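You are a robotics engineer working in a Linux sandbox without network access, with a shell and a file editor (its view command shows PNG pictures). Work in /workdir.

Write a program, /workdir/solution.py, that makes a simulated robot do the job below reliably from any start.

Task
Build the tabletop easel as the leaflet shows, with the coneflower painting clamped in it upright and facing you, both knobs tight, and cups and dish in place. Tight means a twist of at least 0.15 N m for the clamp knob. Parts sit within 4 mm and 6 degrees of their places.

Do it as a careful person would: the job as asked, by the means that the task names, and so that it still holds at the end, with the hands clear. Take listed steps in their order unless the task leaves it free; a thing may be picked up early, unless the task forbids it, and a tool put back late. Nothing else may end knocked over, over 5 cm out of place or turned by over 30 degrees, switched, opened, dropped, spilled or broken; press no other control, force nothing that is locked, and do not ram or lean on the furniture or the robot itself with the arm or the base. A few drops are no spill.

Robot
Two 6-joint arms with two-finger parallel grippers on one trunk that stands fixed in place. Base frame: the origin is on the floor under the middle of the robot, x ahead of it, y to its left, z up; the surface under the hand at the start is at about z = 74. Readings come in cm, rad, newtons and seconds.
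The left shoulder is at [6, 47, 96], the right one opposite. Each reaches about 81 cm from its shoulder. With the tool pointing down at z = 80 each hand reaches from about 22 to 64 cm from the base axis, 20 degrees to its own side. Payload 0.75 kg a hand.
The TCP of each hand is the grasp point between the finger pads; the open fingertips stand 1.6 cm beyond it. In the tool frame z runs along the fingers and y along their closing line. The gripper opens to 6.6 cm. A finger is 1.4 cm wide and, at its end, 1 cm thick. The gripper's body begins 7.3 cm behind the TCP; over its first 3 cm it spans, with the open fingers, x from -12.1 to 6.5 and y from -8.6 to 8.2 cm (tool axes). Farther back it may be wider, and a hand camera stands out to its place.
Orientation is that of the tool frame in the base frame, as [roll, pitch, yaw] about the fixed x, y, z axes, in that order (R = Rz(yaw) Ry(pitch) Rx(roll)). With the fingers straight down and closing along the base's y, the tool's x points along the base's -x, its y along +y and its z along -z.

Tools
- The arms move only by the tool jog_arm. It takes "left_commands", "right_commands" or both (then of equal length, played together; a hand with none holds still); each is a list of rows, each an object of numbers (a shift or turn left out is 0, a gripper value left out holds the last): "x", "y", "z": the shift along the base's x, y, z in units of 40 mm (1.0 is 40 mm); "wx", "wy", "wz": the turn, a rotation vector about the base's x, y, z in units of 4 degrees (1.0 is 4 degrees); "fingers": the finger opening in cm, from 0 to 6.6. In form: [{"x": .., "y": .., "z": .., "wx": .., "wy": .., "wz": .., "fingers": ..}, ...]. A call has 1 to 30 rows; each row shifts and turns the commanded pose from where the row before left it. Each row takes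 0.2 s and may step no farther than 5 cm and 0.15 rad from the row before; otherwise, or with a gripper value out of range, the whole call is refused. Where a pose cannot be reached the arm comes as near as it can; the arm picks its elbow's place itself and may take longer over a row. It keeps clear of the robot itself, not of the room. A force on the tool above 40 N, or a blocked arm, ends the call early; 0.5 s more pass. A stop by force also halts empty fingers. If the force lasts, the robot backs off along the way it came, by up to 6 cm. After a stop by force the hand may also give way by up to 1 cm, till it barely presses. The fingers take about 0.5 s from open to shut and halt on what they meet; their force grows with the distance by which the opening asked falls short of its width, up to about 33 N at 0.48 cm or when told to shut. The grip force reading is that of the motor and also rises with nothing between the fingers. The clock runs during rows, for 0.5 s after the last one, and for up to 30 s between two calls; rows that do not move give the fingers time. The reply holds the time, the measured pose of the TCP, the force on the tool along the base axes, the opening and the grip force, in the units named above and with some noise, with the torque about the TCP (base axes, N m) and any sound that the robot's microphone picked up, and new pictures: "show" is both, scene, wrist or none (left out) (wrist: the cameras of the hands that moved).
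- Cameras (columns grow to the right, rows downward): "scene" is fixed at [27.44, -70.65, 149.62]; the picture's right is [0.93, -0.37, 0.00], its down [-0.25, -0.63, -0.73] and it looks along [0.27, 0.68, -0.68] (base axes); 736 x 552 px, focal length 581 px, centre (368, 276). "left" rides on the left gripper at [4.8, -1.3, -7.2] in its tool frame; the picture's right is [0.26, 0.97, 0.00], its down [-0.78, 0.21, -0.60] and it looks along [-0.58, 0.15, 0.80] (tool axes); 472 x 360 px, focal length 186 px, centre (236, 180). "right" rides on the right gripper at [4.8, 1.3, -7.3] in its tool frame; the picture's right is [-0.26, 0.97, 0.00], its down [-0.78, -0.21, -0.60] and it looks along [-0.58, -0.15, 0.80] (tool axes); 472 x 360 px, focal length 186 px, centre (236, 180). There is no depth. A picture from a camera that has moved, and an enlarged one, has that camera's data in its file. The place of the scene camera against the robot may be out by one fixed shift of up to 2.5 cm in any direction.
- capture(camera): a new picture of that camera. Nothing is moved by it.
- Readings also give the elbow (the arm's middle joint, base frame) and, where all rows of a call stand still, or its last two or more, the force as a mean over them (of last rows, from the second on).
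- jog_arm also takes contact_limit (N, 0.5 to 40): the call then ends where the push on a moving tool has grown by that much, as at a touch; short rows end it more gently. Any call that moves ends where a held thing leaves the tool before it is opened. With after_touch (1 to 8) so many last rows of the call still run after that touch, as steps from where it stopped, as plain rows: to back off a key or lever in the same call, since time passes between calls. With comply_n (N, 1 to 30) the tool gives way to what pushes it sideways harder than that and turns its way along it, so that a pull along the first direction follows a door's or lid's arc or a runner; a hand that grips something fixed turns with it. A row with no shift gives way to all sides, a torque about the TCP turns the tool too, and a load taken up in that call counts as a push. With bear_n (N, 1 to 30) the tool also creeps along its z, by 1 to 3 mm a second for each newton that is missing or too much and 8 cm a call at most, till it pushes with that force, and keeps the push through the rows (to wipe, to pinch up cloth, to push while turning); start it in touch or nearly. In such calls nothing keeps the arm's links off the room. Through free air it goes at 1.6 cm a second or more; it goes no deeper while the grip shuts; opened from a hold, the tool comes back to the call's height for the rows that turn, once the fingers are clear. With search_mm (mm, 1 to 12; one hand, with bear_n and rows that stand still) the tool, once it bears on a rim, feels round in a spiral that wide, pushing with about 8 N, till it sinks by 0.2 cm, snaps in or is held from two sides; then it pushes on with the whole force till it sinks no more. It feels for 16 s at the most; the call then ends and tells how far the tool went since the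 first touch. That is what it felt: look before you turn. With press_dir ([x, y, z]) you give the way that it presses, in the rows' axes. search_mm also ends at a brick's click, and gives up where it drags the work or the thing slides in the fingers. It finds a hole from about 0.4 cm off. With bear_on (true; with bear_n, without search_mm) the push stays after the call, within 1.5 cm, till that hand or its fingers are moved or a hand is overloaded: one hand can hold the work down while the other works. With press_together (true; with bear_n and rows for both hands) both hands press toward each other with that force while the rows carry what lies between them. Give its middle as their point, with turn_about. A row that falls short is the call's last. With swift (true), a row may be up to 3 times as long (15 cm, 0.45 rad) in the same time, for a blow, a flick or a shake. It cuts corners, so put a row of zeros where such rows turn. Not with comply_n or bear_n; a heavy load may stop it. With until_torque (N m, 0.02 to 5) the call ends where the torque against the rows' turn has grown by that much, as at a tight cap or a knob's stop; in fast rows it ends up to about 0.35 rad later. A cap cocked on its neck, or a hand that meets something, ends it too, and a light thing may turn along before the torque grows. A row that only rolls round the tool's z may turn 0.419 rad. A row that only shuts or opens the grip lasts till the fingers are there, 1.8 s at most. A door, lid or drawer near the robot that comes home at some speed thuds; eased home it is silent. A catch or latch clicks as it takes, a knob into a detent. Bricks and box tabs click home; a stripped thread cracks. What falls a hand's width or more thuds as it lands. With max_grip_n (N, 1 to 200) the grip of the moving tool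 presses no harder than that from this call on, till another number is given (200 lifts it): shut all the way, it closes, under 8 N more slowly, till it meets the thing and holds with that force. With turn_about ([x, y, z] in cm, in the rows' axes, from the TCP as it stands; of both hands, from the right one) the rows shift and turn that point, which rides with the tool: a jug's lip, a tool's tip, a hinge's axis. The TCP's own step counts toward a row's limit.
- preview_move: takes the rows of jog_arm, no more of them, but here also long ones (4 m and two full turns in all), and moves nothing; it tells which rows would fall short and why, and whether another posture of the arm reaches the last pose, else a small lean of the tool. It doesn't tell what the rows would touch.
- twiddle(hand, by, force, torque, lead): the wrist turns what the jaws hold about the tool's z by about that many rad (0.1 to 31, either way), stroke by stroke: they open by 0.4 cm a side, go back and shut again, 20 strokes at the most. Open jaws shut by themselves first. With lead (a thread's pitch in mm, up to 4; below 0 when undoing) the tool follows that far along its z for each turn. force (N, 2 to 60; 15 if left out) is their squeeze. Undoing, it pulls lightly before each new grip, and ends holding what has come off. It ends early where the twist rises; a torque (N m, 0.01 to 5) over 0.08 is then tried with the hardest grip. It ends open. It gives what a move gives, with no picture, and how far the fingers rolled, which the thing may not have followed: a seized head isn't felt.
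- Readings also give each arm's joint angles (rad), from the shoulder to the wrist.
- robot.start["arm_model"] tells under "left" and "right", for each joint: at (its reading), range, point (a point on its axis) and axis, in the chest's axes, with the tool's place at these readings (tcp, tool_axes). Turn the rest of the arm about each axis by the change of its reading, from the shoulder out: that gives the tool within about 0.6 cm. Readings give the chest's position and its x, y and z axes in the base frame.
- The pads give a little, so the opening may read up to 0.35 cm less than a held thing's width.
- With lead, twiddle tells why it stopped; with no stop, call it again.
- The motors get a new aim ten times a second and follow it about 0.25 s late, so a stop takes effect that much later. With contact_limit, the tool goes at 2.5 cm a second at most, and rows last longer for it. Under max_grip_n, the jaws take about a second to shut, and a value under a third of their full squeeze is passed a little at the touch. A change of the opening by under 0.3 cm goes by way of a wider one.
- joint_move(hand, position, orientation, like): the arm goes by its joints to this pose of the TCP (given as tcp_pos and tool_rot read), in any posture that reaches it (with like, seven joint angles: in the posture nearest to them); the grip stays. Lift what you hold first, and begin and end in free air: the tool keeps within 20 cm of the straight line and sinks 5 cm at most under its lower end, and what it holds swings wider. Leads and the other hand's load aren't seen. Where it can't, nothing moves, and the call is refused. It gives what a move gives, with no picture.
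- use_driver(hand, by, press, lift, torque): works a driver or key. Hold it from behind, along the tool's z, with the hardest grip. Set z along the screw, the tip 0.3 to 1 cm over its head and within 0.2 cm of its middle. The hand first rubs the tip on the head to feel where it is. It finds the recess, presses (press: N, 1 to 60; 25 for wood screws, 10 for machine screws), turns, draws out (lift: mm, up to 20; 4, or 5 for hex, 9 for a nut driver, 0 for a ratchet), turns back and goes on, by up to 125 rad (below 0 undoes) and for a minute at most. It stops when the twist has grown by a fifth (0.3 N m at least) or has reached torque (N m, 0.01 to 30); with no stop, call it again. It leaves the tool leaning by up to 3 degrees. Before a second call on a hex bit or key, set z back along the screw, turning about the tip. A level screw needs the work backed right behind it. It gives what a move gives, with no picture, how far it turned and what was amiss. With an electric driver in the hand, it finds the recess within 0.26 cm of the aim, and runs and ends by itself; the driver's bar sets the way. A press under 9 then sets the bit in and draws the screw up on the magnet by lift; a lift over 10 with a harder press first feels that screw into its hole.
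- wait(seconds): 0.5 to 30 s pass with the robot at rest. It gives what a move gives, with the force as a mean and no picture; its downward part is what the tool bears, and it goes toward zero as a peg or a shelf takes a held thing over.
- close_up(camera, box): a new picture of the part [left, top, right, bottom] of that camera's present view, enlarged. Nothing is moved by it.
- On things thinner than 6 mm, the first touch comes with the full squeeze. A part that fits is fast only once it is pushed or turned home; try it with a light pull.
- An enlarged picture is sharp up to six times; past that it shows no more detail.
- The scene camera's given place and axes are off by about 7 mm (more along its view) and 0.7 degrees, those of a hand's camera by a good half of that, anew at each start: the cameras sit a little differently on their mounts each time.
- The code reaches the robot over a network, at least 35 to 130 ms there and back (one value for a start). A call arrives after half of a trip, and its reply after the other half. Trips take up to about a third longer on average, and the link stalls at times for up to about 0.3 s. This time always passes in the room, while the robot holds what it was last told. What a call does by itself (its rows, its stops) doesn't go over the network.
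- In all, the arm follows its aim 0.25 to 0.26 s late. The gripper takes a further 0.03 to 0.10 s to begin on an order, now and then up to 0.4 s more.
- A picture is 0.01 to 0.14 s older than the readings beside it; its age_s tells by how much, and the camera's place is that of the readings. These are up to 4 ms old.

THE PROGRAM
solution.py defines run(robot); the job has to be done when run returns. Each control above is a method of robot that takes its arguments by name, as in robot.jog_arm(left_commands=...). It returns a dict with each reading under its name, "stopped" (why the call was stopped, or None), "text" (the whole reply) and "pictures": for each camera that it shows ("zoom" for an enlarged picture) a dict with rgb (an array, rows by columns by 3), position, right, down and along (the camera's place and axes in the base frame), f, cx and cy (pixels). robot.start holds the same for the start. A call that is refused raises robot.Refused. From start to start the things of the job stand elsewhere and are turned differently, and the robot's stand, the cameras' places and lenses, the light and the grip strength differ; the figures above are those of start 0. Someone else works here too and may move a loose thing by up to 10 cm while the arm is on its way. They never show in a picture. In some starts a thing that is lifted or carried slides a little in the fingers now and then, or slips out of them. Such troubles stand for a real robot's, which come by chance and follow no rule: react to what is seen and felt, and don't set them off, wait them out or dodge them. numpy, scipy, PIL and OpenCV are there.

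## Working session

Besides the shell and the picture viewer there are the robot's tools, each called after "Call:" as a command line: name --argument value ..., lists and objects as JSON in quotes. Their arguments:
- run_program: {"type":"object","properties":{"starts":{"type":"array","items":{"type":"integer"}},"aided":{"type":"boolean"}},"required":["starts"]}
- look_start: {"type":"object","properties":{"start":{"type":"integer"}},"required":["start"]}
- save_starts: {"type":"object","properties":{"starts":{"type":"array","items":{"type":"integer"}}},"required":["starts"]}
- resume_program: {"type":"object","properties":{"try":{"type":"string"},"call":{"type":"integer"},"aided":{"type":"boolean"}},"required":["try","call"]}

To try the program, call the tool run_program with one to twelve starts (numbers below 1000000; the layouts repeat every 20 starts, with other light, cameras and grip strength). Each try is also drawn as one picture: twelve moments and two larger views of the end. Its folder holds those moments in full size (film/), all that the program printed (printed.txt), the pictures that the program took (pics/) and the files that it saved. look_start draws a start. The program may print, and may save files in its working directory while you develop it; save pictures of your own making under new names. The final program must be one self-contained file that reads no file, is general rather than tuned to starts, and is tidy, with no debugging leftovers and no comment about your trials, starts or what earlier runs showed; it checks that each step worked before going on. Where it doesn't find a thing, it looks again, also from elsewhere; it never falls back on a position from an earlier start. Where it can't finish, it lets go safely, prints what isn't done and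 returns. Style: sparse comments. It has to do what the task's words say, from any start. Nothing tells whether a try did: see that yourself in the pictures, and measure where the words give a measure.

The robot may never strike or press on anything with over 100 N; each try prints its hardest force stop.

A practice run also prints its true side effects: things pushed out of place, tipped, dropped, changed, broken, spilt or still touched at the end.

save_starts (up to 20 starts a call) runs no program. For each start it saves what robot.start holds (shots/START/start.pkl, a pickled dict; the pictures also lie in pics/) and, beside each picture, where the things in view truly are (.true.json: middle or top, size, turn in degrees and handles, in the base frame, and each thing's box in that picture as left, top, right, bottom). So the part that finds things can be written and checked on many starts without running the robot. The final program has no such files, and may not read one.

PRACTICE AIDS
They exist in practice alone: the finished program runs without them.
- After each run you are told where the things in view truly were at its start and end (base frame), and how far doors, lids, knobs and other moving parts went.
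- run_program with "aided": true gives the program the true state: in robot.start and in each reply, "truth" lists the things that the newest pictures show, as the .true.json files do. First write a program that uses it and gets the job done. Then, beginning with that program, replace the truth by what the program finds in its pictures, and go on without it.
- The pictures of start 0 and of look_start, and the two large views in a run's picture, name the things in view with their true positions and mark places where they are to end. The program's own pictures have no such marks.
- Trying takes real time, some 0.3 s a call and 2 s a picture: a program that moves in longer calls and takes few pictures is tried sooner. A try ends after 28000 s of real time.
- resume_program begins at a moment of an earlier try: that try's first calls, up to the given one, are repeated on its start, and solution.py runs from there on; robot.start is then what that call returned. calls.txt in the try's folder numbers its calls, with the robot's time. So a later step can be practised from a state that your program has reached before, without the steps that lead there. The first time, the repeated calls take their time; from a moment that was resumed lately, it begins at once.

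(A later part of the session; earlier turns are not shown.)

```bash
cd /workdir; cat src/h_build.py
```

```text
# ---------------------------------------------------------------- the easel

def corners_first(x, y, lean, inward, last):
    """Tracks on which a foot dips one of its corners into the socket, finds both walls and straightens up."""
    steps = ((-inward, 0.2, 1), (-inward, -0.3, 1), (0.15, -0.4, 1), (0.2, -0.45, 0.65), (0.2, -0.5, 0.3), (0.15, -0.6, 0.05), (0, -last, 0))
    return np.array([[pose(across * way + down * Z) @ turn(np.cross(Z, way), share * lean, way * (x, y, 0))
                      for across, down, share in steps] for way in box(SIDES, SIDES, (0,))])


LEDGE_Z, RAIL_TOP = PEG_HOLE + 0.7, SHOULDER + 1.2
PITCH, SNUG, HOME = 0.1, 0.17, 0.32
TIGHT, PATIENCE = 0.16, 9000
HEIGHTS = {'ledge': LEDGE_Z, 'clamp': LEDGE_Z + 12.6, 'rail': SHOULDER}
ORDER = (('upright', 1), ('upright', -1), ('peg', 1), ('peg', -1), ('ledge', 0), ('painting', 0), ('clamp', 0), ('rail', 0),
         ('knob', 1), ('knob', -1), ('dish', 0), ('cup', 1), ('cup', -1))
EASEL = Shape([box((-9.7, 9.7), (-10.5, 10.5), (0, 6)), apply(FRAME, bar((-2, 1.6), (0, RAIL_TOP + 1.6))),
               apply(FRAME, bar((-3.7, 0), (6, 9.5)))], step=None)


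class Builder(Hands):
    def __init__(self, robot):
        super().__init__(robot)
        self.outline, self.setbacks = Body('easel', EASEL, parent=self.base), 0

    def placed(self, *names):
        return [p for p in self.parts if p.name in names and p.placed]

    def occupant(self, name, side):
        return next((p for p in self.placed(name) if p.side == side), None)

    def post(self, side):
        """The frame of an upright, or of where it is to stand."""
        upright = self.occupant('upright', side)
        return upright.T if upright else self.outline.T @ FRAME @ shift(y=side * SPAN)

    def easel(self):
        left, right = self.post(1), self.post(-1)
        return pose((left + right)[:3, 3] / 2, facing((left + right)[:3, 2], apply(left, Z * SHAFT) - apply(right, Z * SHAFT)))

    def place(self, name, side):
        base, posts, slots = self.base, self.placed('upright'), [(0, s * SPAN, 0) for s in SIDES]
        ledge, rail = self.occupant('ledge', 0), self.occupant('rail', 0)
        if name == 'upright':
            return Place(lambda: self.outline.T @ FRAME @ shift(y=side * SPAN), SOCKET, [base], entries=corners_first(0.69, 0.99, 20, 0.2, 1.2))
        if name == 'peg':
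            return Place(lambda: self.post(side) @ shift(-0.81, 0, PEG_HOLE) @ turn(Y, -90), 2, posts + [base], [(0, 0, -2)])
        if name in HEIGHTS:
            top, above = (STUD, 1.5) if name == 'rail' else (SHOULDER, 3.1)
            return Place(lambda: self.easel() @ shift(z=HEIGHTS[name]), top - HEIGHTS[name], posts, slots, above=above)
        if name == 'painting':
            return Place(lambda: pose(apply(ledge.T if ledge else self.easel() @ shift(z=LEDGE_Z), (-1.05, 0, 1.6)),
                                      (self.easel() @ turn(Y, -5))[:3, :3]), 0.68, self.placed('ledge') + posts, slots, above=1.5)
        if name == 'knob':
            def seat():
                return apply(inv(self.post(side)) @ rail.T, (0, 0, 1.2))[2] if rail else RAIL_TOP
            return Thread(lambda: self.post(side) @ shift(z=seat()), STUD - RAIL_TOP, posts + self.placed('rail'))
        entries = corners_first(2.1, 3.2, 12, 0.3, 0.9) if name == 'dish' else shift(z=np.array([(0.25, -1.1)]))
        return Recess(lambda: self.outline.T @ shift(-6.365, 7.21 * side, PLATE - 0.7), 0.7, [base], entries=entries)

    def match_up(self, views, part, place):
        """Keeps the uprights' studs in the holes of the rail while fitting."""
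        for rail, upright in itertools.product(self.placed('rail'), self.placed('upright')):
            stud = apply(inv(rail.T) @ upright.T, Z * RAIL_TOP)
            hole = np.array((0, np.sign(stud[1]) * SPAN, 1.2))
            if norm((stud - hole)[:2]) > 0.13:
                log('   tie',upright.side,stud-hole) #DEV
                self.belief.loosen(upright, spread(0, (0.6, 0.6, 0)), upright.T @ pose(Z * SOCKET / 2))
                self.belief.tie(upright, rail, rail.T @ pose(hole), (stud - hole)[:2], 0.07)
        return super().match_up(views, part, place)

    def choose(self, name, place):
        """The part to use for a place: the one in hand, the one on its way in, or the nearest."""
        for attempt in range(3):
            if attempt:
                self.hunt()
            parts = [p for p in self.parts if p.name == name and not p.placed]
            if parts:
                return min(parts, key=lambda p: (not p.held, not self.engaged(p, place), abs(p.centre[1] - place.pose()[1, 3])))
        raise Stuck('no %s was found' % name)

    def site_base(self):
        """Turns the base on the board till it faces the robot; once it bears parts, only if it is far off."""
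        if self.base.placed and not self.gauge_easel():
            self.base.placed = False
            self.take_stock()
        for _ in range(6):
            if not self.base.found:
                self.hunt()
                continue
            goal, slack = self.board.T @ shift(-5.65, 0, 0), 3 if self.placed('upright') else 1
            degrees = heading(inv(goal) @ self.base.T)
            self.base.placed = self.base.level = abs(degrees) < 4 * slack and apart(goal, self.base.T)[0] < 2 + slack
            if self.base.placed:
                return
            log('SITE',*apart(goal,self.base.T)) #DEV
            self.empty_hands()
            turns = goal @ shift(y=-0.7 * (abs(degrees) > 15)) @ turn(Z, np.linspace(degrees, 0, 2 + int(abs(degrees) / 15)))
            poses = np.concatenate([[self.base.T], turns, [goal]])
            for count in range(len(poses), 2, -2):
                arm = self.seize(self.base, poses[:count], all_holds('base'))
                if arm:
                    break
            else:
                self.base.placed = self.base.level = abs(degrees) < 25
                if self.base.placed:
                    return
                break
            self.carry(arm, shift(z=0.15) @ poses[1:count], 1)
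            arm.target = None
            arm.settle(poses[count - 1] @ inv(self.base.local), 0.2, tries=2)
            self.let_go(arm)
            self.unsettle(self.base, 0.5)
            self.identify(arm, self.base)
            self.take_stock()
        raise Mishap('the base cannot be made to face the robot')

    def free(self, part):
        """Sees to it that the part can be picked up."""
        for attempt in range(16):
            if self.ease(part) < np.inf and attempt > 1:
                self.take_stock()
            if not part.found:
                raise Mishap('the %s has gone' % part.name)
            if self.ease(part) < np.inf:
                return
            if not attempt:
                self.inspect(part)
                continue
            for other in self.parts:
                if other not in (part, self.base) and not other.placed and norm(other.centre - part.centre) < 22:
                    other.found = False
                    helps = self.ease(part) < np.inf
                    other.found = True
                    if helps and other.name != 'painting' and self.ease(other) < np.inf:
                        log('IN THE WAY',other.name) #DEV
                        self.fetch(other, self.place(other.name, 1), aside=True)
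                        break
            else:
                self.shove(part)

    def make_room(self):
        """Sets aside the parts that the easel would stand on or put out of reach."""
        self.site_base()
        for part in sorted(self.parts, key=lambda p: not p.held):
            if not part.placed and part.name not in ('upright', 'painting'):
                self.free(part)
                if (part.held or self.ease(part, more=[self.outline]) > self.ease(part) + 2
                        or self.room_of(part, part.T, [self.outline]) < 0):
                    log('ASIDE',part.name) #DEV
                    self.fetch(part, self.place(part.name, 1), aside=True)

    def touches(self, arm, points, way, scatter, bodies):
        """Poses in which the shut fingertips stand at one of the points, pointing about that way; their costs and joint angles."""
        ways = unit(RANDOM.normal(size=(900, 3)) * scatter + way)
        R = rot(ways * RANDOM.uniform(-np.pi, np.pi, (900, 1))) @ swing(Z, ways)
        lead = (box((-0.7, 0.7), (-1, 1), (0,)) @ R.swapaxes(1, 2) @ way).max(1)
        T = pose(RANDOM.choice(points, 900) - 1.6 * ways - np.outer(lead, way), R)
        cost, q = arm.reach(T[:, None] @ shift(z=np.array((-6, -3, 0))), 0, bodies, 0.1)
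        return T, cost + 0.4 * (1 - ways @ way) / scatter ** 2, np.nan_to_num(q)

    def hold_down(self, arm, others):
        """Presses the base onto the board with the shut fingertips, from where they keep clear of the other bodies."""
        points = apply(self.base.T, box((-6.365,), (-7.21, 0, 7.21), (PLATE + 0.4,)))
        T, cost, q = self.touches(arm, points, -Z, 0.45, self.scenery(None) + others)
        cost += 8 / np.maximum(arm.room(q[:, -1], 0, others), 0.1)
        if cost.min() == np.inf:
            raise Mishap('there is no way to hold the easel down')
        T = T[cost.argmin()]
        self.travel(arm, q[cost.argmin(), 0], 0)
        arm.slide(T)
        arm.settle(T, 0.25, tries=2)
        arm.slide(shift(z=-1.9) @ T, 0.7, pressing=True)
        log('   holding down',arm.name,T[:3,2],arm.T[2,3]-T[2,3],arm.force) #DEV

    def poke(self, peg, place):
        """Pushes a peg home with the shut fingertips."""
        way, before, out = -place.pose()[:3, 2], place.pose(), self.short(peg, place)
        points = apply(place.pose(out + 1.5 + 0.5), box((-0.4, -0.55, -0.7), (0,), (0,)))
        T, cost, q, arm = min([(*self.touches(arm, points, way, 0.2, self.scenery(peg)), arm) for arm in self.arms],
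                              key=lambda option: option[1].min())
        if cost.min() == np.inf:
            raise Mishap('the peg cannot be pushed in')
        self.park(arm.other)
        self.travel(arm, q[cost.argmin(), 0], 3)
        self.sight(peg, place)
        T = place.pose() @ inv(before) @ T[cost.argmin()]
        arm.slide(T @ shift(z=-2), fingers=0)
        arm.slide(T)
        arm.settle(T, 0.15, PAD, tries=3)
        arm.slide(pose(way * (out + 1)) @ T, 0.5, pressing=True)
        log('   POKE',arm.name,'out %.2f'%out,'went %.2f'%((arm.T-T)[:3,3]@way),between(T[:3,2],way),arm.force) #DEV
        arm.draw_back()

    def trace(self, part, place, views):
        """Finds how far along its way into the place a part is; False if it isn't there."""
        before, results = self.belief.save(), []
        for out in np.arange(0, place.depth + 0.1, 0.4 + place.depth / 12):
            part.local, part.parent, part.found, part.level = inv(self.base.T) @ place.pose(out), self.base, True, False
            self.belief.forget(part, spread((0.07, 0.07, 0.25), 2.5))
            self.fit(views, place.sight + [part], 0.3)
            match = matches(views, part, self.blockers())
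            log('    trace',part.name,'%.2f'%out,len(match),'%.2f'%(np.sum(match)/(len(match)+1e-9)),'%.2f'%self.short(part,place)) #DEV
            if len(match) > 20 and match.mean() > 0.52 and self.engaged(part, place):
                results.append((np.sum(match - 0.45), self.belief.save()))
            self.belief.restore(before)
        if results:
            self.belief.restore(max(results, key=first)[1])
        return bool(results)

    def review(self, part, place):
        """Looks from close by at a place in the easel; True if the part is in it or on its way in."""
        points = np.vstack([apply(place.pose(out), part.shape.corners) for out in (0, place.depth)])
        arms = sorted(self.arms, key=lambda arm: (arm.held is not None, -arm.side * apply(inv(self.base.T), points)[:, 1].mean()))
        for arm in arms:
            if not arm.held:
                self.park(arm.other)
                head = points[(points - points.mean(0)) @ place.pose()[:3, 2] >= 0]
                way, scope = unit(points.mean(0) - arm.shoulder.T[:3, 3]), 45
                if part.name == 'peg':
                    way, scope = self.base.T[:3, :3] @ (0.45, -arm.side, -0.1), 18
                self.travel(arm, self.vantage(arm, head, 15 + part.shape.radius + place.depth / 2, way, scope), OPEN)
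                self.gauge_easel()
                if self.trace(part, place, self.views([arm], points + RANDOM.normal(size=points.shape) * 0.3)):
                    log('   REVIEW',part.name,offset(inv(place.pose())@part.T)*(1,1,1,57,57,57)) #DEV
                    return True
        return False

    def secure(self, peg, place):
        """Sees to it that a peg is all the way in; False if it can't be made out."""
        for _ in range(4):
            if not self.review(peg, place):
                return False
            if self.short(peg, place) < SNUG:
                break
            self.poke(peg, place)
        return self.short(peg, place) < HOME

    def screw_on(self, arm, knob, place):
        """Sets the knob on its stud and gives it a first turn."""
        for _ in range(4):
            self.line_up(arm, knob, place, shift(z=0.25))
            if norm((inv(place.pose()) @ knob.T)[:2, 3]) < 0.22:
                break
        turns = place.pose(place.depth - 0.5) @ turn(Z, np.arange(0, -61, -10))
        self.carry(arm, turns[0])
        far = arm.reach(shift(z=0.5) @ turns[None] @ inv(knob.local), arm.width + LOOSE, self.obstacles(arm))[0] < np.inf
        with contextlib.suppress(Mishap):
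            self.carry(arm, turns[1:7 if far else 4], 1.5)
        log('   on stud',offset(inv(place.pose())@knob.T),arm.force) #DEV

    def stroking(self, knob, place):
        """The arm, joint angles and track in the knob's frame with which the knob is best turned from the side."""
        holds, out = all_holds('knob'), self.short(knob, place)
        holds = holds.only((holds.width > 2) & (holds.G[:, 0, 2, 2] < -0.4))
        options = [(*self.steering(knob, place.pose(out) @ turn(Z, np.linspace(0, -d, 2 + d // 20)), holds), d)
                   for d in (150, 120, 90, 60, 45)]
        cost, arm, G, width, q, degrees = min(options, key=lambda option: option[0] + 400 / option[-1])
        if cost == np.inf:
            raise Mishap('the knob cannot be turned')
        log('   strokes',arm.name,degrees,G[:3,2]) #DEV
        self.park(arm.other)
        self.travel(arm, q, width + WIDER)
        return arm, turn(Z, np.linspace(0, -degrees, 13)) @ G, degrees / 360

    def stroke(self, arm, track, knob, gripping):
        """Turns the hand along the track and back; returns the twist that it felt at the far end."""
        gap = arm.gap
        arm.slide(track[0])
        arm.settle(track[0], 0.18, PAD, tries=2)
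        if gripping:
            arm.grip(0)
            if arm.gap < 1.8:
                arm.grip(gap)
                raise Mishap('the knob was not gripped')
        arm.slide(pose(-0.2 * knob.T[:3, 2]) @ track[1:], 3, pressing=True)
        twist, arm.target = arm.twist(knob.T), None
        log('   STROKE',gripping,offset(inv(track[-1])@arm.T)[:3],arm.force,'raw %.2f'%(arm.torque@knob.T[:3,2]),'gap %.2f'%arm.gap,'twist %.2f'%twist) #DEV
        if gripping:
            arm.grip(gap)
        arm.slide(track[::-1] @ shift(z=-1), 3.5)
        return twist

    def turn_down(self, knob, place):
        """Turns the knob, the other hand holding the easel down, till the twist is high or it sinks no more on its seat."""
        arm, track, share = self.stroking(knob, place)
        swept = arm.line(place.pose(self.short(knob, place)) @ track)[::8]
        self.hold_down(arm.other, [body for q in swept for body in arm.bodies_at(q)])
        idle, hard, heights, stalled = None, 0, [], False
        while hard < 3 and len(heights) < 12:
            for body in [knob, self.base] + self.placed('upright', 'rail'):
                self.unsettle(body, 0.08)
            self.sight(knob, place)
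            heights.append(self.short(knob, place))
            log('   HEIGHT %.3f'%heights[-1],'easel',(inv(self.board.T)@self.base.T)[:2,3],'%.1f'%heading(self.base.T),[(t['yaw'],t['centre'][2]) for t in self.robot.truth or () if t['name']=='clamp knob' and norm(t['centre']-knob.centre)<6]) #DEV
            stalled = len(heights) > 2 + (heights[-1] > 0.14) and heights[-3] - heights[-1] < 0.7 * PITCH
            if stalled:
                break
            T = pose(knob.T[:3, 3] - PITCH / 2 * knob.T[:3, 2], place.pose()[:3, :3]) @ track
            if idle is None and heights[-1] < 0.2:
                idle = max(self.stroke(arm, T, knob, False) for _ in range(2))
            for _ in range(int(np.ceil(1 / share))):
                if hard < 3:
                    twist = self.stroke(arm, T, knob, True)
                    hard += idle is not None and twist > idle + TIGHT
        arm.draw_back()
        arm.other.draw_back(5, shift(z=1.5))
        return hard >= 3 or stalled and heights[-1] < 0.2

    def tighten(self, knob, place):
        """Screws the knob tight, and pushes the pegs back in if the rocking has made them creep."""
        for _ in range(3):
            tight = self.turn_down(knob, place)
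            for peg in self.placed('peg'):
                self.secure(peg, self.place('peg', peg.side))
            self.site_base()
            if tight:
                return
        raise Mishap('the knob does not get tight')

    def insert(self, part, place):
        """Fetches a part and puts it in its place, or a knob on its stud."""
        self.free(part)
        arm = self.fetch(part, place)
        self.bring(arm, part, place)
        self.watch(arm.other, place)
        self.check_hold(arm)
        self.sight(part, place)
        (self.screw_on if part.name == 'knob' else self.put_in)(arm, part, place)
        return arm

    def fit_part(self, name, side):
        self.site_base()
        place = self.place(name, side)
        part, arm = self.choose(name, place), None
        log('STEP',name,side) #DEV
        try:
            if part.held or not self.engaged(part, place):
                arm = self.insert(part, place)
            elif name not in ('knob', 'peg') and self.short(part, place) > HOME:
                self.square(part, place.pose())
                arm = self.seize(part, place.pose(np.linspace(self.short(part, place), place.last, 5)), all_holds(name))
                if arm and place.last:
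                    self.carry(arm, place.pose(place.depth + 0.7))
                    self.put_in(arm, part, place)
            if arm and type(place) is Place:
                self.press_home(arm, part, place)
                self.carry(arm, place.pose(-0.1))
        except Mishap:
            if part.held and self.engaged(part, place, 1):
                self.back_out(self.holder(part), part, place)
            raise
        if arm:
            self.release(arm, part, place)
        if name == 'knob' and self.engaged(part, place):
            self.tighten(part, place)
        if name == 'peg' and self.short(part, place) > SNUG:
            self.secure(part, place)
        if not self.home(part, place):
            raise Mishap('the %s is not home' % name)
        self.belief.attach(part, self.base)
        part.placed, part.side = True, side
        checkpoint('in_%s%d'%(part.name,self.kit.index(part))) #DEV

    def check_easel(self):
        """Looks at the parts that were put in. Those that are no longer home count as not placed if they can be
        put in anew; the names of the others are returned."""
        parts, doubtful = [self.occupant(*step) for step in ORDER if self.occupant(*step)], []
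        if not parts or not self.base.placed:
            return doubtful
        points = np.vstack([p.corners for p in parts])
        for arm in self.arms:
            if not arm.held:
                way = unit(points.mean(0) - arm.shoulder.T[:3, 3] * (1, 0.4, 1))
                self.travel(arm, self.vantage(arm, points, 26, way), OPEN)
        self.gauge_easel()
        for part in parts:
            views, place = self.views(self.arms, part.corners), self.place(part.name, part.side)
            self.unsettle(part, 0.1)
            self.fit(views, place.sight + [part], 0.55)
            log('   CHECK',part.name,'%.2f'%self.borne_out(views,part),offset(inv(place.pose())@part.T)*(1,1,1,57,57,57)) #DEV
            if self.belied(views, part, 0.45) or not self.home(part, place):
                doubtful.append(part)
        amiss = []
        for part in doubtful:
            place = self.place(part.name, part.side)
            if not ((self.secure if part.name == 'peg' else self.review)(part, place) and self.home(part, place)):
                part.placed = part.name not in ('dish', 'cup', parts[-1].name)
                amiss += [part.name] * part.placed
        return amiss

    def home(self, part, place):
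        return self.engaged(part, place) and self.short(part, place) < HOME

    def empty_hands(self):
        for arm in self.arms:
            if arm.held:
                self.fetch(arm.held, self.place(arm.held.name, 1), aside=True)

    def recover(self):
        """Finds out how things stand after a mishap."""
        for arm in self.arms:
            arm.target = None
            if arm.held is self.base:
                self.let_go(arm)
            if arm.held:
                arm.grip(0)
                if arm.gap < 0.6 * (arm.width - 0.1) - 0.05:
                    self.belief.attach(arm.held, self.base)
                    arm.held.found, arm.held = False, None
            if not arm.held:
                arm.grip(arm.gap + 1)
        lost = []
        for part in self.kit:
            if part.parent is self.base and not part.placed:
                places = [self.place(*step) for step in self.steps_left() if step[0] == part.name and self.base.placed]
                if not (places and norm(part.centre - places[0].pose()[:3, 3]) < 25 and self.review(part, places[0])):
                    self.belief.attach(part, None)
                    part.local, part.found = shift(z=min(BOARD_Z + 3 - part.centre[2], 0)) @ part.T, False
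                    lost.append(part)
        self.take_stock(lost)

    def steps_left(self):
        return [step for step in ORDER if not self.occupant(*step)]

    def persist(self, action, *arguments):
        """Does something, and after a mishap finds out how things stand and tries again."""
        for attempt in range(10):
            try:
                if attempt:
                    self.recover()
                return action(*arguments)
            except (Mishap, self.robot.Refused) as trouble:
                log('MISHAP',str(trouble)[:200]) #DEV
                reason = str(trouble)
            if self.arms[0].time > PATIENCE:
                break
            self.setbacks += 1
        raise Stuck(reason)

    def next_step(self):
        if self.setbacks % 3 == 2:
            with contextlib.suppress(Mishap):
                self.empty_hands()
            self.check_easel()
            self.setbacks += 1
            self.recover()
        self.fit_part(*self.steps_left()[0])
        self.setbacks = 0

    def build(self):
        """Takes the steps in their order; returns the names of the parts that don't look right in the end."""
        self.persist(self.get_bearings)
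        checkpoint('seen') #DEV
        with contextlib.suppress(Stuck):
            self.persist(self.make_room)
        for _ in range(4):
            self.setbacks = 0
            while self.steps_left():
                self.persist(self.next_step)
            self.persist(self.site_base)
            amiss = self.persist(self.check_easel)
            if not self.steps_left():
                return amiss
            self.persist(self.recover)
        raise Stuck('parts keep coming out of their places')

    def withdraw(self):
        """Sets down what is still held and takes the hands clear."""
        for action in (self.empty_hands, *[functools.partial(self.park, arm) for arm in self.arms]):
            try:
                action()
            except (Mishap, self.robot.Refused) as trouble:
                print('While taking the hands clear:', trouble)
```

```bash
cd /workdir; sed -n 1,420p src/g_handling.py
```

```text
# ---------------------------------------------------------------- ways to hold the parts

STEPS = (-6.5, -4, -2, 0, 2, 4, 6.5)
SPINS = turn(Z, np.arange(0, 360, 15))
# For each grip: the point between the pads, the line that they close along, and the width.
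GRIPS = {
    'base': [(apply(FRAME, (0, s * SPAN, SOCKET - 2.4)), Y, 3.57) for s in SIDES],
    'upright': [((0, 0, z), axis, width) for z in range(6, 23, 3) for axis, width in ((Y, 1.98), (X, 1.38))],
    'peg': [((0, 0, 0.85), Y, 1.4), ((0, 0, -1.2), Y, 0.57), ((0, 0, -0.25), Z, 3.5)],
    'ledge': [((-1.05, y, 0.9), X, 5.1) for y in STEPS] + [((-1.75, y, 1.14), Z, 2.28) for y in STEPS],
    'painting': [((0, s * 7.2, z), X, 0.4) for s in SIDES for z in (1.5, 3.5, 5.5, 7.5, 9.5)]
    + [((0, y, z), X, 0.4) for y in np.arange(-6, 7, 1.5) for z in (0.8, 10.2)],
    'clamp': [((-0.2, y, 0.85), X, 3.4) for y in STEPS] + [((0.3, y, 0.8), Z, 1.6) for y in STEPS],
    'rail': [((0, y, 0.72), X, 2.4) for y in STEPS] + [((0, y, 0.6), Z, 1.2) for y in STEPS[1:-1]],
    'knob': [((0, 0, 1.05), Y, 2.68), ((0.3, 0, 0.8), Z, 1.6)],
    'cup': [((0, 0, 2.5), Y, 4.2), ((0, 2.02, 2.9), Y, 0.15)],
    'dish': [((0, y, 1.3), X, 4.4) for y in (-2, 0, 2)] + [((0, 3.15, 1.5), Y, 0.3), ((2.05, 0, 1.5), X, 0.3)],
}
OFF_CENTRE = {'upright': 0.14, 'ledge': 0.3, 'painting': 0.12, 'clamp': 0.3, 'rail': 0.35}
WIDER, LOOSE, SHALLOW = 1.6, 0.8, 0.3
# Stages of raising an edge of the painting that juts out only a little above the ground: the painting's tilt, the fingers'
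# slant, how far the lower fingertip is led past the edge, along the painting and level, and the fingers' opening.
# The finger just catches the edge and pinches it; only once the painting stands steeply can it slip farther under.
SCOOP_GAP, TILT_GAP, NUDGE = 6.2, 3.6, 1.3
RAISING = np.array([(0, 32, -0.6, 0, TILT_GAP), (0, 32, 0.5, 0.7, TILT_GAP), (5, 27, 0.4, 1, TILT_GAP), (28, 28, 0.4, 1.2, 0.4),
                    (45, 44, 0.4, 1.2, 0.4), (64, 64, 0.5, 1.2, 0.4), (64, 66, 2, 1.2, 0.4)])


def symmetries(name):
    return SPINS[::1 if name in ROUND else 12 if name in TWOFOLD else 24]


class Holds:
    """Poses G of the tool in a part's frame, by kind of hold and by the part's symmetries."""

    def __init__(self, name, G, width, cost, spun=True):
        self.name, self.width, self.cost = name, np.asarray(width, float), np.asarray(cost, float)
        self.G = symmetries(name if spun else None) @ G[:, None]

    def only(self, some):
        return Holds(self.name, self.G[some, 0], self.width[some], self.cost[some])

    def askew(self, T, shoulders):
        """Some holds from above on a part that lies at T, turned off square about the vertical and raised a little."""
        poses = (T @ self.G).reshape(-1, 4, 4)
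        some = np.flatnonzero((poses[:, 2, 2] < -0.3) & (np.abs(poses[:, 2, 1]) < 0.3))
        stretch = np.min([norm(apply(poses[some], -20 * Z) - shoulder, axis=1) for shoulder in shoulders], 0)
        some = np.union1d(some[np.argsort(stretch)[:200]], RANDOM.permutation(some)[:400])
        degrees, lifts = box((-32, -16, 0, 16, 32), (0, 0.25), (0,)).T[:2, :, None]
        pads, kinds = apply(poses[some], PAD), some // self.G.shape[1]
        G = inv(T) @ shift(z=lifts) @ pose(pads) @ turn(Z, degrees) @ pose(-pads) @ poses[some]
        width, cost = self.width[kinds] + 2 * np.tan(np.abs(degrees) * DEG), self.cost[kinds] + np.abs(degrees) / 8 + 3 * lifts
        return Holds(self.name, G.reshape(-1, 4, 4), width.ravel(), cost.ravel(), False)

    def rate(self, arm, tracks, extra, bodies):
        """Arm.reach for a track from each pose, by hold and symmetry."""
        cost, q = arm.reach(tracks, np.repeat(np.minimum(self.width + extra, OPEN), self.G.shape[1]), bodies, 0.05)
        return cost.reshape(self.G.shape[:2]), q[:, 0].reshape(*self.G.shape[:2], 6)


@functools.cache
def all_holds(name, degrees=15):
    shape, rows = SHAPES[name], []
    points = shape.P[np.unique(shape.P // min(0.7, shape.radius / 6), axis=0, return_index=True)[1]]
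    for point, axis, width in GRIPS[name]:
        turns = (turn(Y, np.arange(0, 360, degrees))[:, None] @ SPINS[::12]).reshape(-1, 4, 4)
        poses = pose(point, facing(np.roll(axis, 1), axis)) @ turns @ pose(-PAD)
        local = apply(inv(poses), points)
        room = [solid.depth(local) - 0.7 for solid in gripper_shape(1).solids + gripper_shape(-1).solids]
        room += [solid.depth(local - (0, s * (width / 2 + 0.15), 0)) for s in SIDES for solid in FINGERS[s].solids]
        cost = OFF_CENTRE.get(name, 0.06) * norm(point - shape.centre) + (name == 'cup' and width < 1)
        rows += [(G @ shift(z=-back), width, cost + 3 * back) for G in poses[np.min(room, (0, 2)) > 0] for back in (0, SHALLOW)]
    return Holds(name, *map(np.array, zip(*rows)))


def cheapest(cost, most):
    return np.argsort(cost)[:min(np.isfinite(cost).sum(), most)]


def leaning(way, degrees):
    """Downward directions that lean along a level way by these angles."""
    return np.outer(np.sin(degrees * DEG), way) - np.outer(np.cos(degrees * DEG), Z)


def lies_flat(part, T):
    return part.name == 'painting' and abs(T[2, 0]) > 0.8 and not part.held


def scoop(T, G, ground):
    """For holds G on a painting that lies at T: the tracks of the slanted tool that bring its lower finger under the
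    edge, the fingers' opening, and how far they then reach under; 0 where there is no way."""
    pad, way = apply(G, PAD), G[:, :3, 2]
    inset = np.min(((8, 5.5) + np.sign(way[:, 1:]) * (pad[:, 1:] - (0, 5.5))) / (np.abs(way[:, 1:]) + 1e-9), 1)
    edge, ahead, across = apply(T, pad - way * inset[:, None]), unit(way @ T[:3, :3].T * (1, 1, 0)), (T @ G)[:, :3, 0]
    floor = np.max([ground.height(edge + a * ahead + b * across) for a in (-1.5, 0, 1, 1.7) for b in (-1.1, 1.1)], 0)
    room = np.minimum(edge[:, 2] - 0.2 - 0.7 * np.abs(across[:, 2]) - floor, 1.5)
    square = (np.abs(way).max(1) > 0.99) & (abs(T[2, 0]) > 0.998) & (norm(np.cross(pad - (0, 0, 5.5), way), axis=1) < 2.1)
    high, stages = room > 1.3, np.tile(RAISING, (len(G), 1, 1))
    under = np.where(high, (room - 0.89) / 0.45, 1.7 * square * (room > 0.95)) * (inset < 1)
    stages[high] = (0, 27, -0.7, 0, SCOOP_GAP)
    stages[high, 1:, 2] = 0.89 * under[high, None] + 0.6
    tilt, slant, past, surplus, gap = (stages * (DEG, DEG, 1, 1, 1)).transpose(2, 0, 1)[..., None]
    ahead, radius = ahead[:, None], (np.abs(way[:, 1:]) @ (16, 11))[:, None, None] - past
    tips = edge[:, None] + (radius + past + surplus - radius * np.cos(tilt)) * ahead
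    tips += Z * (radius * np.sin(tilt) - 0.2 + (tilt == 0) * (np.cos(slant) - room[:, None, None]))
    R = facing(np.cos(slant) * ahead - np.sin(slant) * Z, (T @ G)[:, None, :3, 1])
    return pose(tips, R) @ shift(y=np.sign(R[..., 2, 1]) * gap[..., 0] / 2, z=-1.6), gap[:, 0, 0], under


def overlap(part):
    """How far the fingertips reach onto the painting that they hold."""
    return np.min((8, 5.5) - np.abs(apply(inv(part.local), 1.6 * Z)[1:] - (0, 5.5)))


class Place:
    """Where a part goes. It goes down its own z for depth once its mouths meet the bodies in sight, entering
    by one of the entries: tracks of poses against that of the first touch."""

    last = 0.0

    def __init__(self, where, depth, sight, mouths=((0, 0, 0),), entries=shift(z=np.array([(0.25, -0.7)])), above=2.0):
        self.where, self.depth, self.sight, self.entries = where, depth, sight, entries
        self.mouths, self.above = np.array(mouths, float), above

    def pose(self, out=0.0):
        return self.where() @ shift(z=out)

    def track(self):
        return self.pose(np.r_[self.depth + self.above, np.linspace(self.depth, self.last, 2 + int(self.depth / 3))])


class Recess(Place):
    """A place into which a part sinks the last bit by its own weight."""

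    last = 0.25


class Thread(Place):
    """A place that a part is screwed down into."""

    def track(self):
        return self.pose(self.depth + np.array((self.above, 0, 0, 0))) @ turn(Z, np.array((0, 0, -15, -30)))


class Spot:
    """A pose in which a part can be set down."""

    def __init__(self, T):
        self.T, self.mouths = T, np.zeros((0, 3))

    def track(self):
        return shift(z=np.array((3, 0))) @ self.T


# ---------------------------------------------------------------- planning a part's way

class Planner(Bench):
    def holder(self, part):
        return next((arm for arm in self.arms if arm.held is part), None)

    def scenery(self, part):
        return self.fixed + [p for p in self.parts if p is not part and not p.held]

    def approaches(self, arm, part, holds, T=None, more=()):
        """Costs and joint angles, by hold and symmetry, of picking the part up."""
        T, G = part.T if T is None else T, holds.G.reshape(-1, 4, 4)
        poses, extra, toil, start = (T @ G)[:, None], WIDER, 0, (T @ G)[:, None] @ shift(z=-7)
        if lies_flat(part, T):
            poses, gap, under = scoop(T, G, self.ground())
            poses[under == 0] = np.nan
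            toil = np.where(gap == TILT_GAP, 2, 2.5 * (1.3 - under))[:, None]
            poses, extra, start = shift(z=0.1) @ poses, gap - 0.4, shift(z=3.5) @ poses[:, :1] @ shift(z=-3)
        tracks = np.concatenate([start, poses[:, :1] @ shift(z=-2.8), poses, shift(z=3) @ poses[:, -1:]], 1)
        cost, q = holds.rate(arm, tracks, extra, self.scenery(part) + list(more))
        return cost + 0.08 * np.nan_to_num(norm((q - arm.q) * PACE, axis=-1)) + toil, q

    def ease(self, part, T=None, more=()):
        """The least cost of picking the part up."""
        holds, picks = self.beginnings(part, T, more)
        return min(np.min(cost + holds.cost[:, None]) for cost, _ in picks.values())

    def steering(self, part, poses, holds):
        """The cost, arm, hold, width and joint angles with which the part is best gripped and led through the poses."""
        T, options = poses @ holds.G.reshape(-1, 1, 4, 4), []
        tracks = np.concatenate([T[:, :1] @ shift(z=np.array((-6, -3))), T, T[:, -1:] @ shift(z=-5)], 1)
        for arm in self.arms:
            cost, q = holds.rate(arm, tracks, WIDER, self.scenery(part))
            cost += holds.cost[:, None]
            k = np.unravel_index(cost.argmin(), cost.shape)
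            options.append((cost[k], arm, holds.G[k], holds.width[k[0]], q[k]))
        return min(options, key=first)

    def deliveries(self, arm, part, holds, place):
        """Costs and joint angles, by hold and symmetry, of putting the part in its place and drawing back."""
        T = place.track() @ holds.G.reshape(-1, 1, 4, 4)
        cost, q = holds.rate(arm, np.concatenate([T, T[:, -1:] @ shift(z=np.array((-2, -5)))], 1), LOOSE, self.scenery(part))
        seen = apply(inv(holds.G @ arm.camera.local), place.mouths)
        unseen = np.any(np.abs(seen[..., :2] + (0, 0.35) * seen[..., 2:]) > (1.1, 0.45) * seen[..., 2:], -1)
        return cost + 1.5 * unseen.sum(-1) / max(len(place.mouths), 1) + holds.cost[:, None], q

    def crowding(self, arm, G, width, holds):
        """The cost of each hold for the other hand while this one has the hold G."""
        bodies = [Body('hand', body.shape, G @ shift(y=s * (width + LOOSE) / 2))
                  for body, s in zip([arm.hand] + arm.fingers, (0, 1, -1))]
        balls = arm.other.hand_balls(np.minimum(holds.width + WIDER, OPEN))[:, None]
        room = clearance(apply(holds.G, balls[..., :3]), balls[..., 3], bodies)
        return np.where(room > 0.5, 1 / np.maximum(room, 0.5), np.inf)

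    def meeting(self, part, giver, given, taken, width):
        """The cost and both arms' joint angles for a handover from the hold given to the hold taken."""
        R = Rotation.random(1500, RANDOM).as_matrix()
        T = pose(RANDOM.uniform((24, -16, 82), (46, 16, 104), (1500, 3)), R) @ pose(-part.shape.centre)
        bodies = self.scenery(part)
        T = T[self.room_of(part, T, bodies) > 2.5]
        backs = shift(z=np.array((0, -3, -6)))
        mine, q = giver.reach((T @ given)[:, None] @ backs, width[0] + LOOSE, bodies, 1.5)
        T, mine, q = T[mine < np.inf], mine[mine < np.inf], q[mine < np.inf]
        theirs, r = giver.other.reach((T @ taken)[:, None] @ backs, width[1] + WIDER, bodies, 1.5)
        cost = mine + theirs + 0.08 * (apply(T, part.shape.centre)[:, 2] - 82)
        for i in cheapest(cost, 8):
            if min(giver.other.room(r[i], width[1] + WIDER, giver.bodies_at(q[i, 0], width[0])).min(),
                   giver.room(q[i], width[0] + LOOSE, giver.other.bodies_at(r[i, 0], width[1])).min()) > 0.3:
                return cost[i], q[i, 0], r[i, 2]
        return np.inf, None, None

    def handovers(self, part, firsts, starts, ends, twice):
        """Options that go on with a handover: their cost, the first arm, its hold, and what it does next."""
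        holds, pairs, options = all_holds(part.name), [], []
        for arm, start in starts.items():
            onward = ends[arm.other]
            for k in cheapest(ends[arm], 6 * twice):
                back = self.crowding(arm, holds.G[k, 0], holds.width[k], holds).min(1)
                onward = np.minimum(onward, ends[arm][k] + back + holds.cost + 8)
            some = cheapest(onward, 120)
            seconds = holds.only(some)
            for k in cheapest(start + firsts.cost, 24 * (len(some) > 0)):
                cost = (start[k] + firsts.cost[k] + onward[some, None]
                        + self.crowding(arm, firsts.G[k, 0], firsts.width[k], seconds))
                pairs += [(cost[i].min(), arm, k, seconds.G[i, cost[i].argmin()], seconds.width[i])
                          for i in cheapest(cost.min(1), 12 if part.held else 2)]
        for cost, arm, k, G, width in sorted(pairs, key=first)[:24]:
            if cost + (5 if part.name in OFF_CENTRE else 15) < min(options, key=first, default=[np.inf])[0]:
                extra, *angles = self.meeting(part, arm, firsts.G[k, 0], G, (firsts.width[k], width))
                options.append((cost + extra + (2 if part.name in OFF_CENTRE else 12), arm, k, (G, width, *angles)))
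        return options

    def spots(self, part, aside):
        """Poses in which the part could lie free of all else: on either side of the easel, and where both hands reach."""
        grid, radius = box(np.arange(-18, 14, 1.5), np.arange(-54, 54.1, 1.5), (0,)), part.shape.radius
        inside = np.min((16.5, 42) - np.abs(grid[:, :2]), 1)
        grid[:, 2] = (TABLE_Z - BOARD_Z) * (inside < 0)
        grid = apply(self.board.T, grid[(np.abs(inside) > min(radius + 0.5, 5)) & (grid[:, 0] - radius > -19)])
        others = [b for b in self.scenery(part) + [self.outline] if b not in (self.board, self.table)]
        room = clearance(grid[:, None] + Z, radius, others, 5)
        cramped = np.where(room > 0.5, 6 / (np.abs(room) + 0.1), np.inf)
        costs = [norm(grid[:, :2] - (40, 22 * side), axis=1) / 8 + np.where(grid[:, 1] * side > 0, cramped, np.inf) for side in SIDES]
        if part.name not in OFF_CENTRE:
            costs += [norm(grid[:, :2] - (30, 6 * side), axis=1) + cramped for side in SIDES]
        points = [grid[i] for cost in costs for i in cheapest(cost, 1)]
        points += [apply(self.base.T, (-1.8, 0, PLATE))] * (part.name in ('knob', 'peg') and not aside)
        ups = np.unique(UPS[part.name], axis=0)
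        ups = ups[ups[:, 2] < 1] if part.name == 'peg' else ups
        if not part.held:
            ups = ups[[np.argmax((ups @ (part.T @ symmetries(part.name))[:, 2, :3].T).max(1))]]
        for point, up in itertools.product(points, ups):
            for R in (SPINS[::24 if part.name in ROUND and up[2] else 3] @ pose(R=swing(up, Z)))[:, :3, :3]:
                lowest = (part.shape.corners @ R.T)[:, 2].min()
                yield Spot(pose(point - (R @ part.shape.centre) * (1, 1, 0) - lowest * Z, R))

    def stagings(self, part, firsts, starts, ends, aside):
        """Options that go on by setting the part down where it can be taken better."""
        holds, options = all_holds(part.name), []
        for spot in self.spots(part, aside):
            puts = []
            for arm, start in starts.items():
                some = cheapest(start + firsts.cost, 40)
                cost = start[some] + self.deliveries(arm, part, firsts.only(some), spot)[0].min(1)
                puts += [(cost[i], arm, some[i]) for i in cheapest(cost, 1)]
            if puts:
                onward = 30 - 5 * (spot.T[2, :3] @ UPS[part.name][0])
                for arm, end in ends.items():
                    some = cheapest(end, 30)
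                    again = self.approaches(arm, part, holds.only(some), spot.T, [self.outline] * aside)[0].min(1)
                    onward = np.min(np.r_[onward, again + end[some]])
                cost, arm, k = min(puts, key=first)
                options.append((cost + onward + 4, arm, k, spot))
        return options

    def beginnings(self, part, T=None, more=()):
        """The holds that there are to begin with, and for each arm their costs and joint angles."""
        arm, holds = self.holder(part), all_holds(part.name)
        if arm:
            return Holds(part.name, inv(part.local)[None], [arm.width], [0]), {arm: (np.zeros((1, 1)), arm.q[None, None])}
        picks = {arm: self.approaches(arm, part, holds, T, more) for arm in self.arms}
        if min(cost.min() for cost, _ in picks.values()) == np.inf and part.name != 'painting':
            holds = all_holds(part.name, 5).askew(part.T if T is None else T, [arm.shoulder.T[:3, 3] for arm in self.arms])
            picks = {arm: self.approaches(arm, part, holds, T, more) for arm in self.arms}
        return holds, picks

    def push_tracks(self, part, T, way, length, ground):
        """Kinds of track on which the fingertips push a part from T that far along the ground, with their opening.
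        The painting is so thin that they stand on the ground behind it and push by opening."""
        across, corners, centre = np.cross(Z, way), apply(T, part.shape.corners), apply(T, part.shape.centre)
        along = (corners - centre) @ way
        rear, top = centre + along.min() * way, corners[along < along.min() + 0.5, 2].max()

        outs = [unit((centre - arm.shoulder.T[:3, 3]) * (1, 1, 0)) for arm in self.arms]
        far = np.concatenate([facing(leaning(out, np.arange(30, 56, 5)), np.cross(Z, out)) for out in outs])

        def tracks(R, ends, height, half):
            tips = box((-0.7, 0.7), (-half, half), (1.6,)) @ R.swapaxes(1, 2)
            toes = np.outer((tips @ way).max(1) * (half > 0), way) + np.outer(tips[..., 2].min(1), Z)
            toes += R[:, :, 2] * (1.6, 1.6, 0) - np.outer(1.6 * (R[:, :, 2] @ way) * (half > 0), way)
            T = pose(ends * (1, 1, 0) + height * Z - toes[:, None], R[:, None])
            return np.concatenate([T[:, :1] @ shift(z=-6), T, T[:, -1:] @ shift(z=-5)], 1)

        if part.name == 'painting':
            strip = rear + np.outer(np.linspace(-3.2 - length, 0.3 + length, 20), way)[:, None] + np.outer((-1, 0, 1), across)
            height, span = ground.height(strip).max(), np.ptp(corners[along < along.min() + 0.5, 2])
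            if height + 0.3 < top - (span - 0.4) / 2 < height + 1.9:
                R = np.concatenate([facing(leaning(across, np.arange(-30, 31, 10)), s * way) for s in SIDES])
                yield tracks(R, rear[None] - 1.5 * way, height + 0.1, 0), 2 * length + 1
            return
        gap, ends = np.clip(np.ptp(corners @ across) / 2 - 2, 0, 3), rear + np.outer((-1, length), way)
        R = np.concatenate([facing(leaning(way, np.arange(-45, 46, 15)), s * across) for s in SIDES])
        heights = np.linspace(corners[:, 2].min() + 0.35, min(top, corners[:, 2].min() + 1.8) - 0.3, 3)
        yield np.concatenate([tracks(R, ends, height, gap / 2 + 1) for height in heights]), gap
        yield np.concatenate([tracks(far, ends, height, 1) for height in heights]), 0
        if part.name == 'dish' and T[2, 2] > 0.8:
            yield tracks(far, centre + np.outer((0, length + 1), way), centre[2] + 0.15, 0), 0

    def push_options(self, part, T, way, length, ground):
        """The cost, arm, track, opening and joint angles of each way to push a part from T."""
        for tracks, gap in self.push_tracks(part, T, way, length, ground):
            for arm in self.arms:
                cost, q = arm.reach(tracks, gap, self.scenery(part), 0.05)
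                cost += 2 * (1 + tracks[:, 0, 2, 2]) + tracks[:, 1, 2, 3] - tracks[:, 1, 2, 3].min()
                if cost.min() < np.inf:
                    yield cost.min(), arm, tracks[cost.argmin()], gap, q[cost.argmin(), 0]

    def room_of(self, part, T, bodies):
        balls = part.shape.balls()
        return clearance(apply(T, balls[:, :3]), balls[:, 3], bodies)

    def pushed(self, part, T, way, ground):
        """The length of a short push that way from T and the part's pose after it; None if something stops it.
        A painting that meets the board's side turns square to it."""
        moved = pose(NUDGE * way) @ T
        both = np.array([T, moved])
        (here, rested), _ = ground.rest(PATTERNS[part.name], apply(both, part.shape.centre), both[:, :3, :3])
        if any(self.room_of(part, moved, [body]) < min(0.3, self.room_of(part, T, [body]) - 0.1) for body in (self.rests, self.base)):
            return None
        if (rested - here)[2, 3] < 0.45:
            level = ground.level(part.name, rested, drop=1.3)
            return NUDGE, rested if level is None else level
        corners, out = apply(T, part.shape.corners), -np.sign(way[1]) * self.board.T[:3, 1]
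        if part.name == 'painting' and way @ out < -0.7:
            lead = corners[np.argmin(corners @ out)]
            squared = pose(lead - out * ((lead - self.board.T[:3, 3]) @ out - 42.25), swing(way, -out)) @ pose(-lead) @ T
            return max(apply(squared - T, part.shape.centre) @ way, 0) + 0.55, squared

    def bumps(self, part, T):
        return self.room_of(part, T, [p for p in self.parts if p not in (part, self.base) and not p.placed]) < 0.2

    def pushes(self, part):
        """Options for pushing a part towards where it can be picked up: cost, arm, track, opening, angles, pose after it."""
        ground, havens = self.ground(), apply(self.board.T, box((0,), (-24, 24), (0,)))
        axes = [unit(a * (1, 1, 0)) for a in part.T[:3, :3].T if abs(a[2]) < 0.5]

        def away(T):
            return norm((apply(T, part.shape.centre) - havens)[:, :2], axis=1).min()

        for way in [s * axis for axis in ((self.board.T @ SPINS[:12:3])[:, :3, 0] if part.name in ROUND + ('dish',) else axes)
                    for s in SIDES]:
            T, toil = part.T, 0
            for length in np.arange(1, 7) * NUDGE:
                step = self.pushed(part, T, way, ground)
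                if step is None:
                    break
                T, toil = step[1], toil + 0.13 + self.bumps(part, step[1])
                options = list(self.push_options(part, part.T, way, length, ground))
                worth = min(30 + away(T) if away(T) < away(part.T) - 0.5 else np.inf, self.ease(part, T)) if options else 0
                for cost, *option in options:
                    yield cost + worth + toil, *option, T

    def nudges(self, part):
        """The like for the painting: the first push on the cheapest way to where a finger gets under it."""
        ground, G, count = self.ground(), all_holds(part.name).G[:, 0], itertools.count(1)
        ways = [s * unit(axis * (1, 1, 0)) for axis in part.T[:3, 1:3].T for s in SIDES]
        queue, seen = [(0, 0, False, [(None, 0, part.T)])], set()
        while queue and len(seen) < 400:
            cost, _, arrived, path = heapq.heappop(queue)
            way, length, T = path[-1]
            if arrived:
                leg = [step for step in path[1:3] if step[0] is path[1][0]]
                options = list(self.push_options(part, part.T, leg[0][0], sum(step[1] for step in leg), ground))
                if not options:
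                    leg, options = leg[:1], list(self.push_options(part, part.T, *leg[0][:2], ground))
                return [(cost + option[0], *option[1:], leg[-1][2]) for option in options]
            key = (*np.rint(apply(T - part.T, part.shape.centre) @ np.transpose(ways[::2]) / NUDGE), length < NUDGE)
            if key in seen or way is not None and not any(self.push_options(part, path[-2][2], way, length, ground)):
                continue
            seen.add(key)
            if way is not None and ground.level(part.name, T, 1.2) is not None and scoop(T, G, ground)[2].any():
                ease = self.ease(part, T)
                if ease < np.inf:
                    heapq.heappush(queue, (cost + ease, next(count), True, path))
            for onward in ways:
                step = self.pushed(part, T, onward, ground)
                if step:
                    on_board = np.max(42 - np.abs(apply(inv(self.board.T) @ step[1], part.shape.corners)[:, 1]))
                    toil = 0.6 + (onward is not way) + 1.5 * self.bumps(part, step[1]) + 2 * (on_board < 2)
                    heapq.heappush(queue, (cost + toil, next(count), False, path + [(onward, *step)]))
        return []

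    def plan(self, part, place, aside=False, staged=0):
        """The cheapest way to go on: the first arm, its hold and joint angles, and a handover, a spot or None."""
        holds, (firsts, picks) = all_holds(part.name), self.beginnings(part)
```

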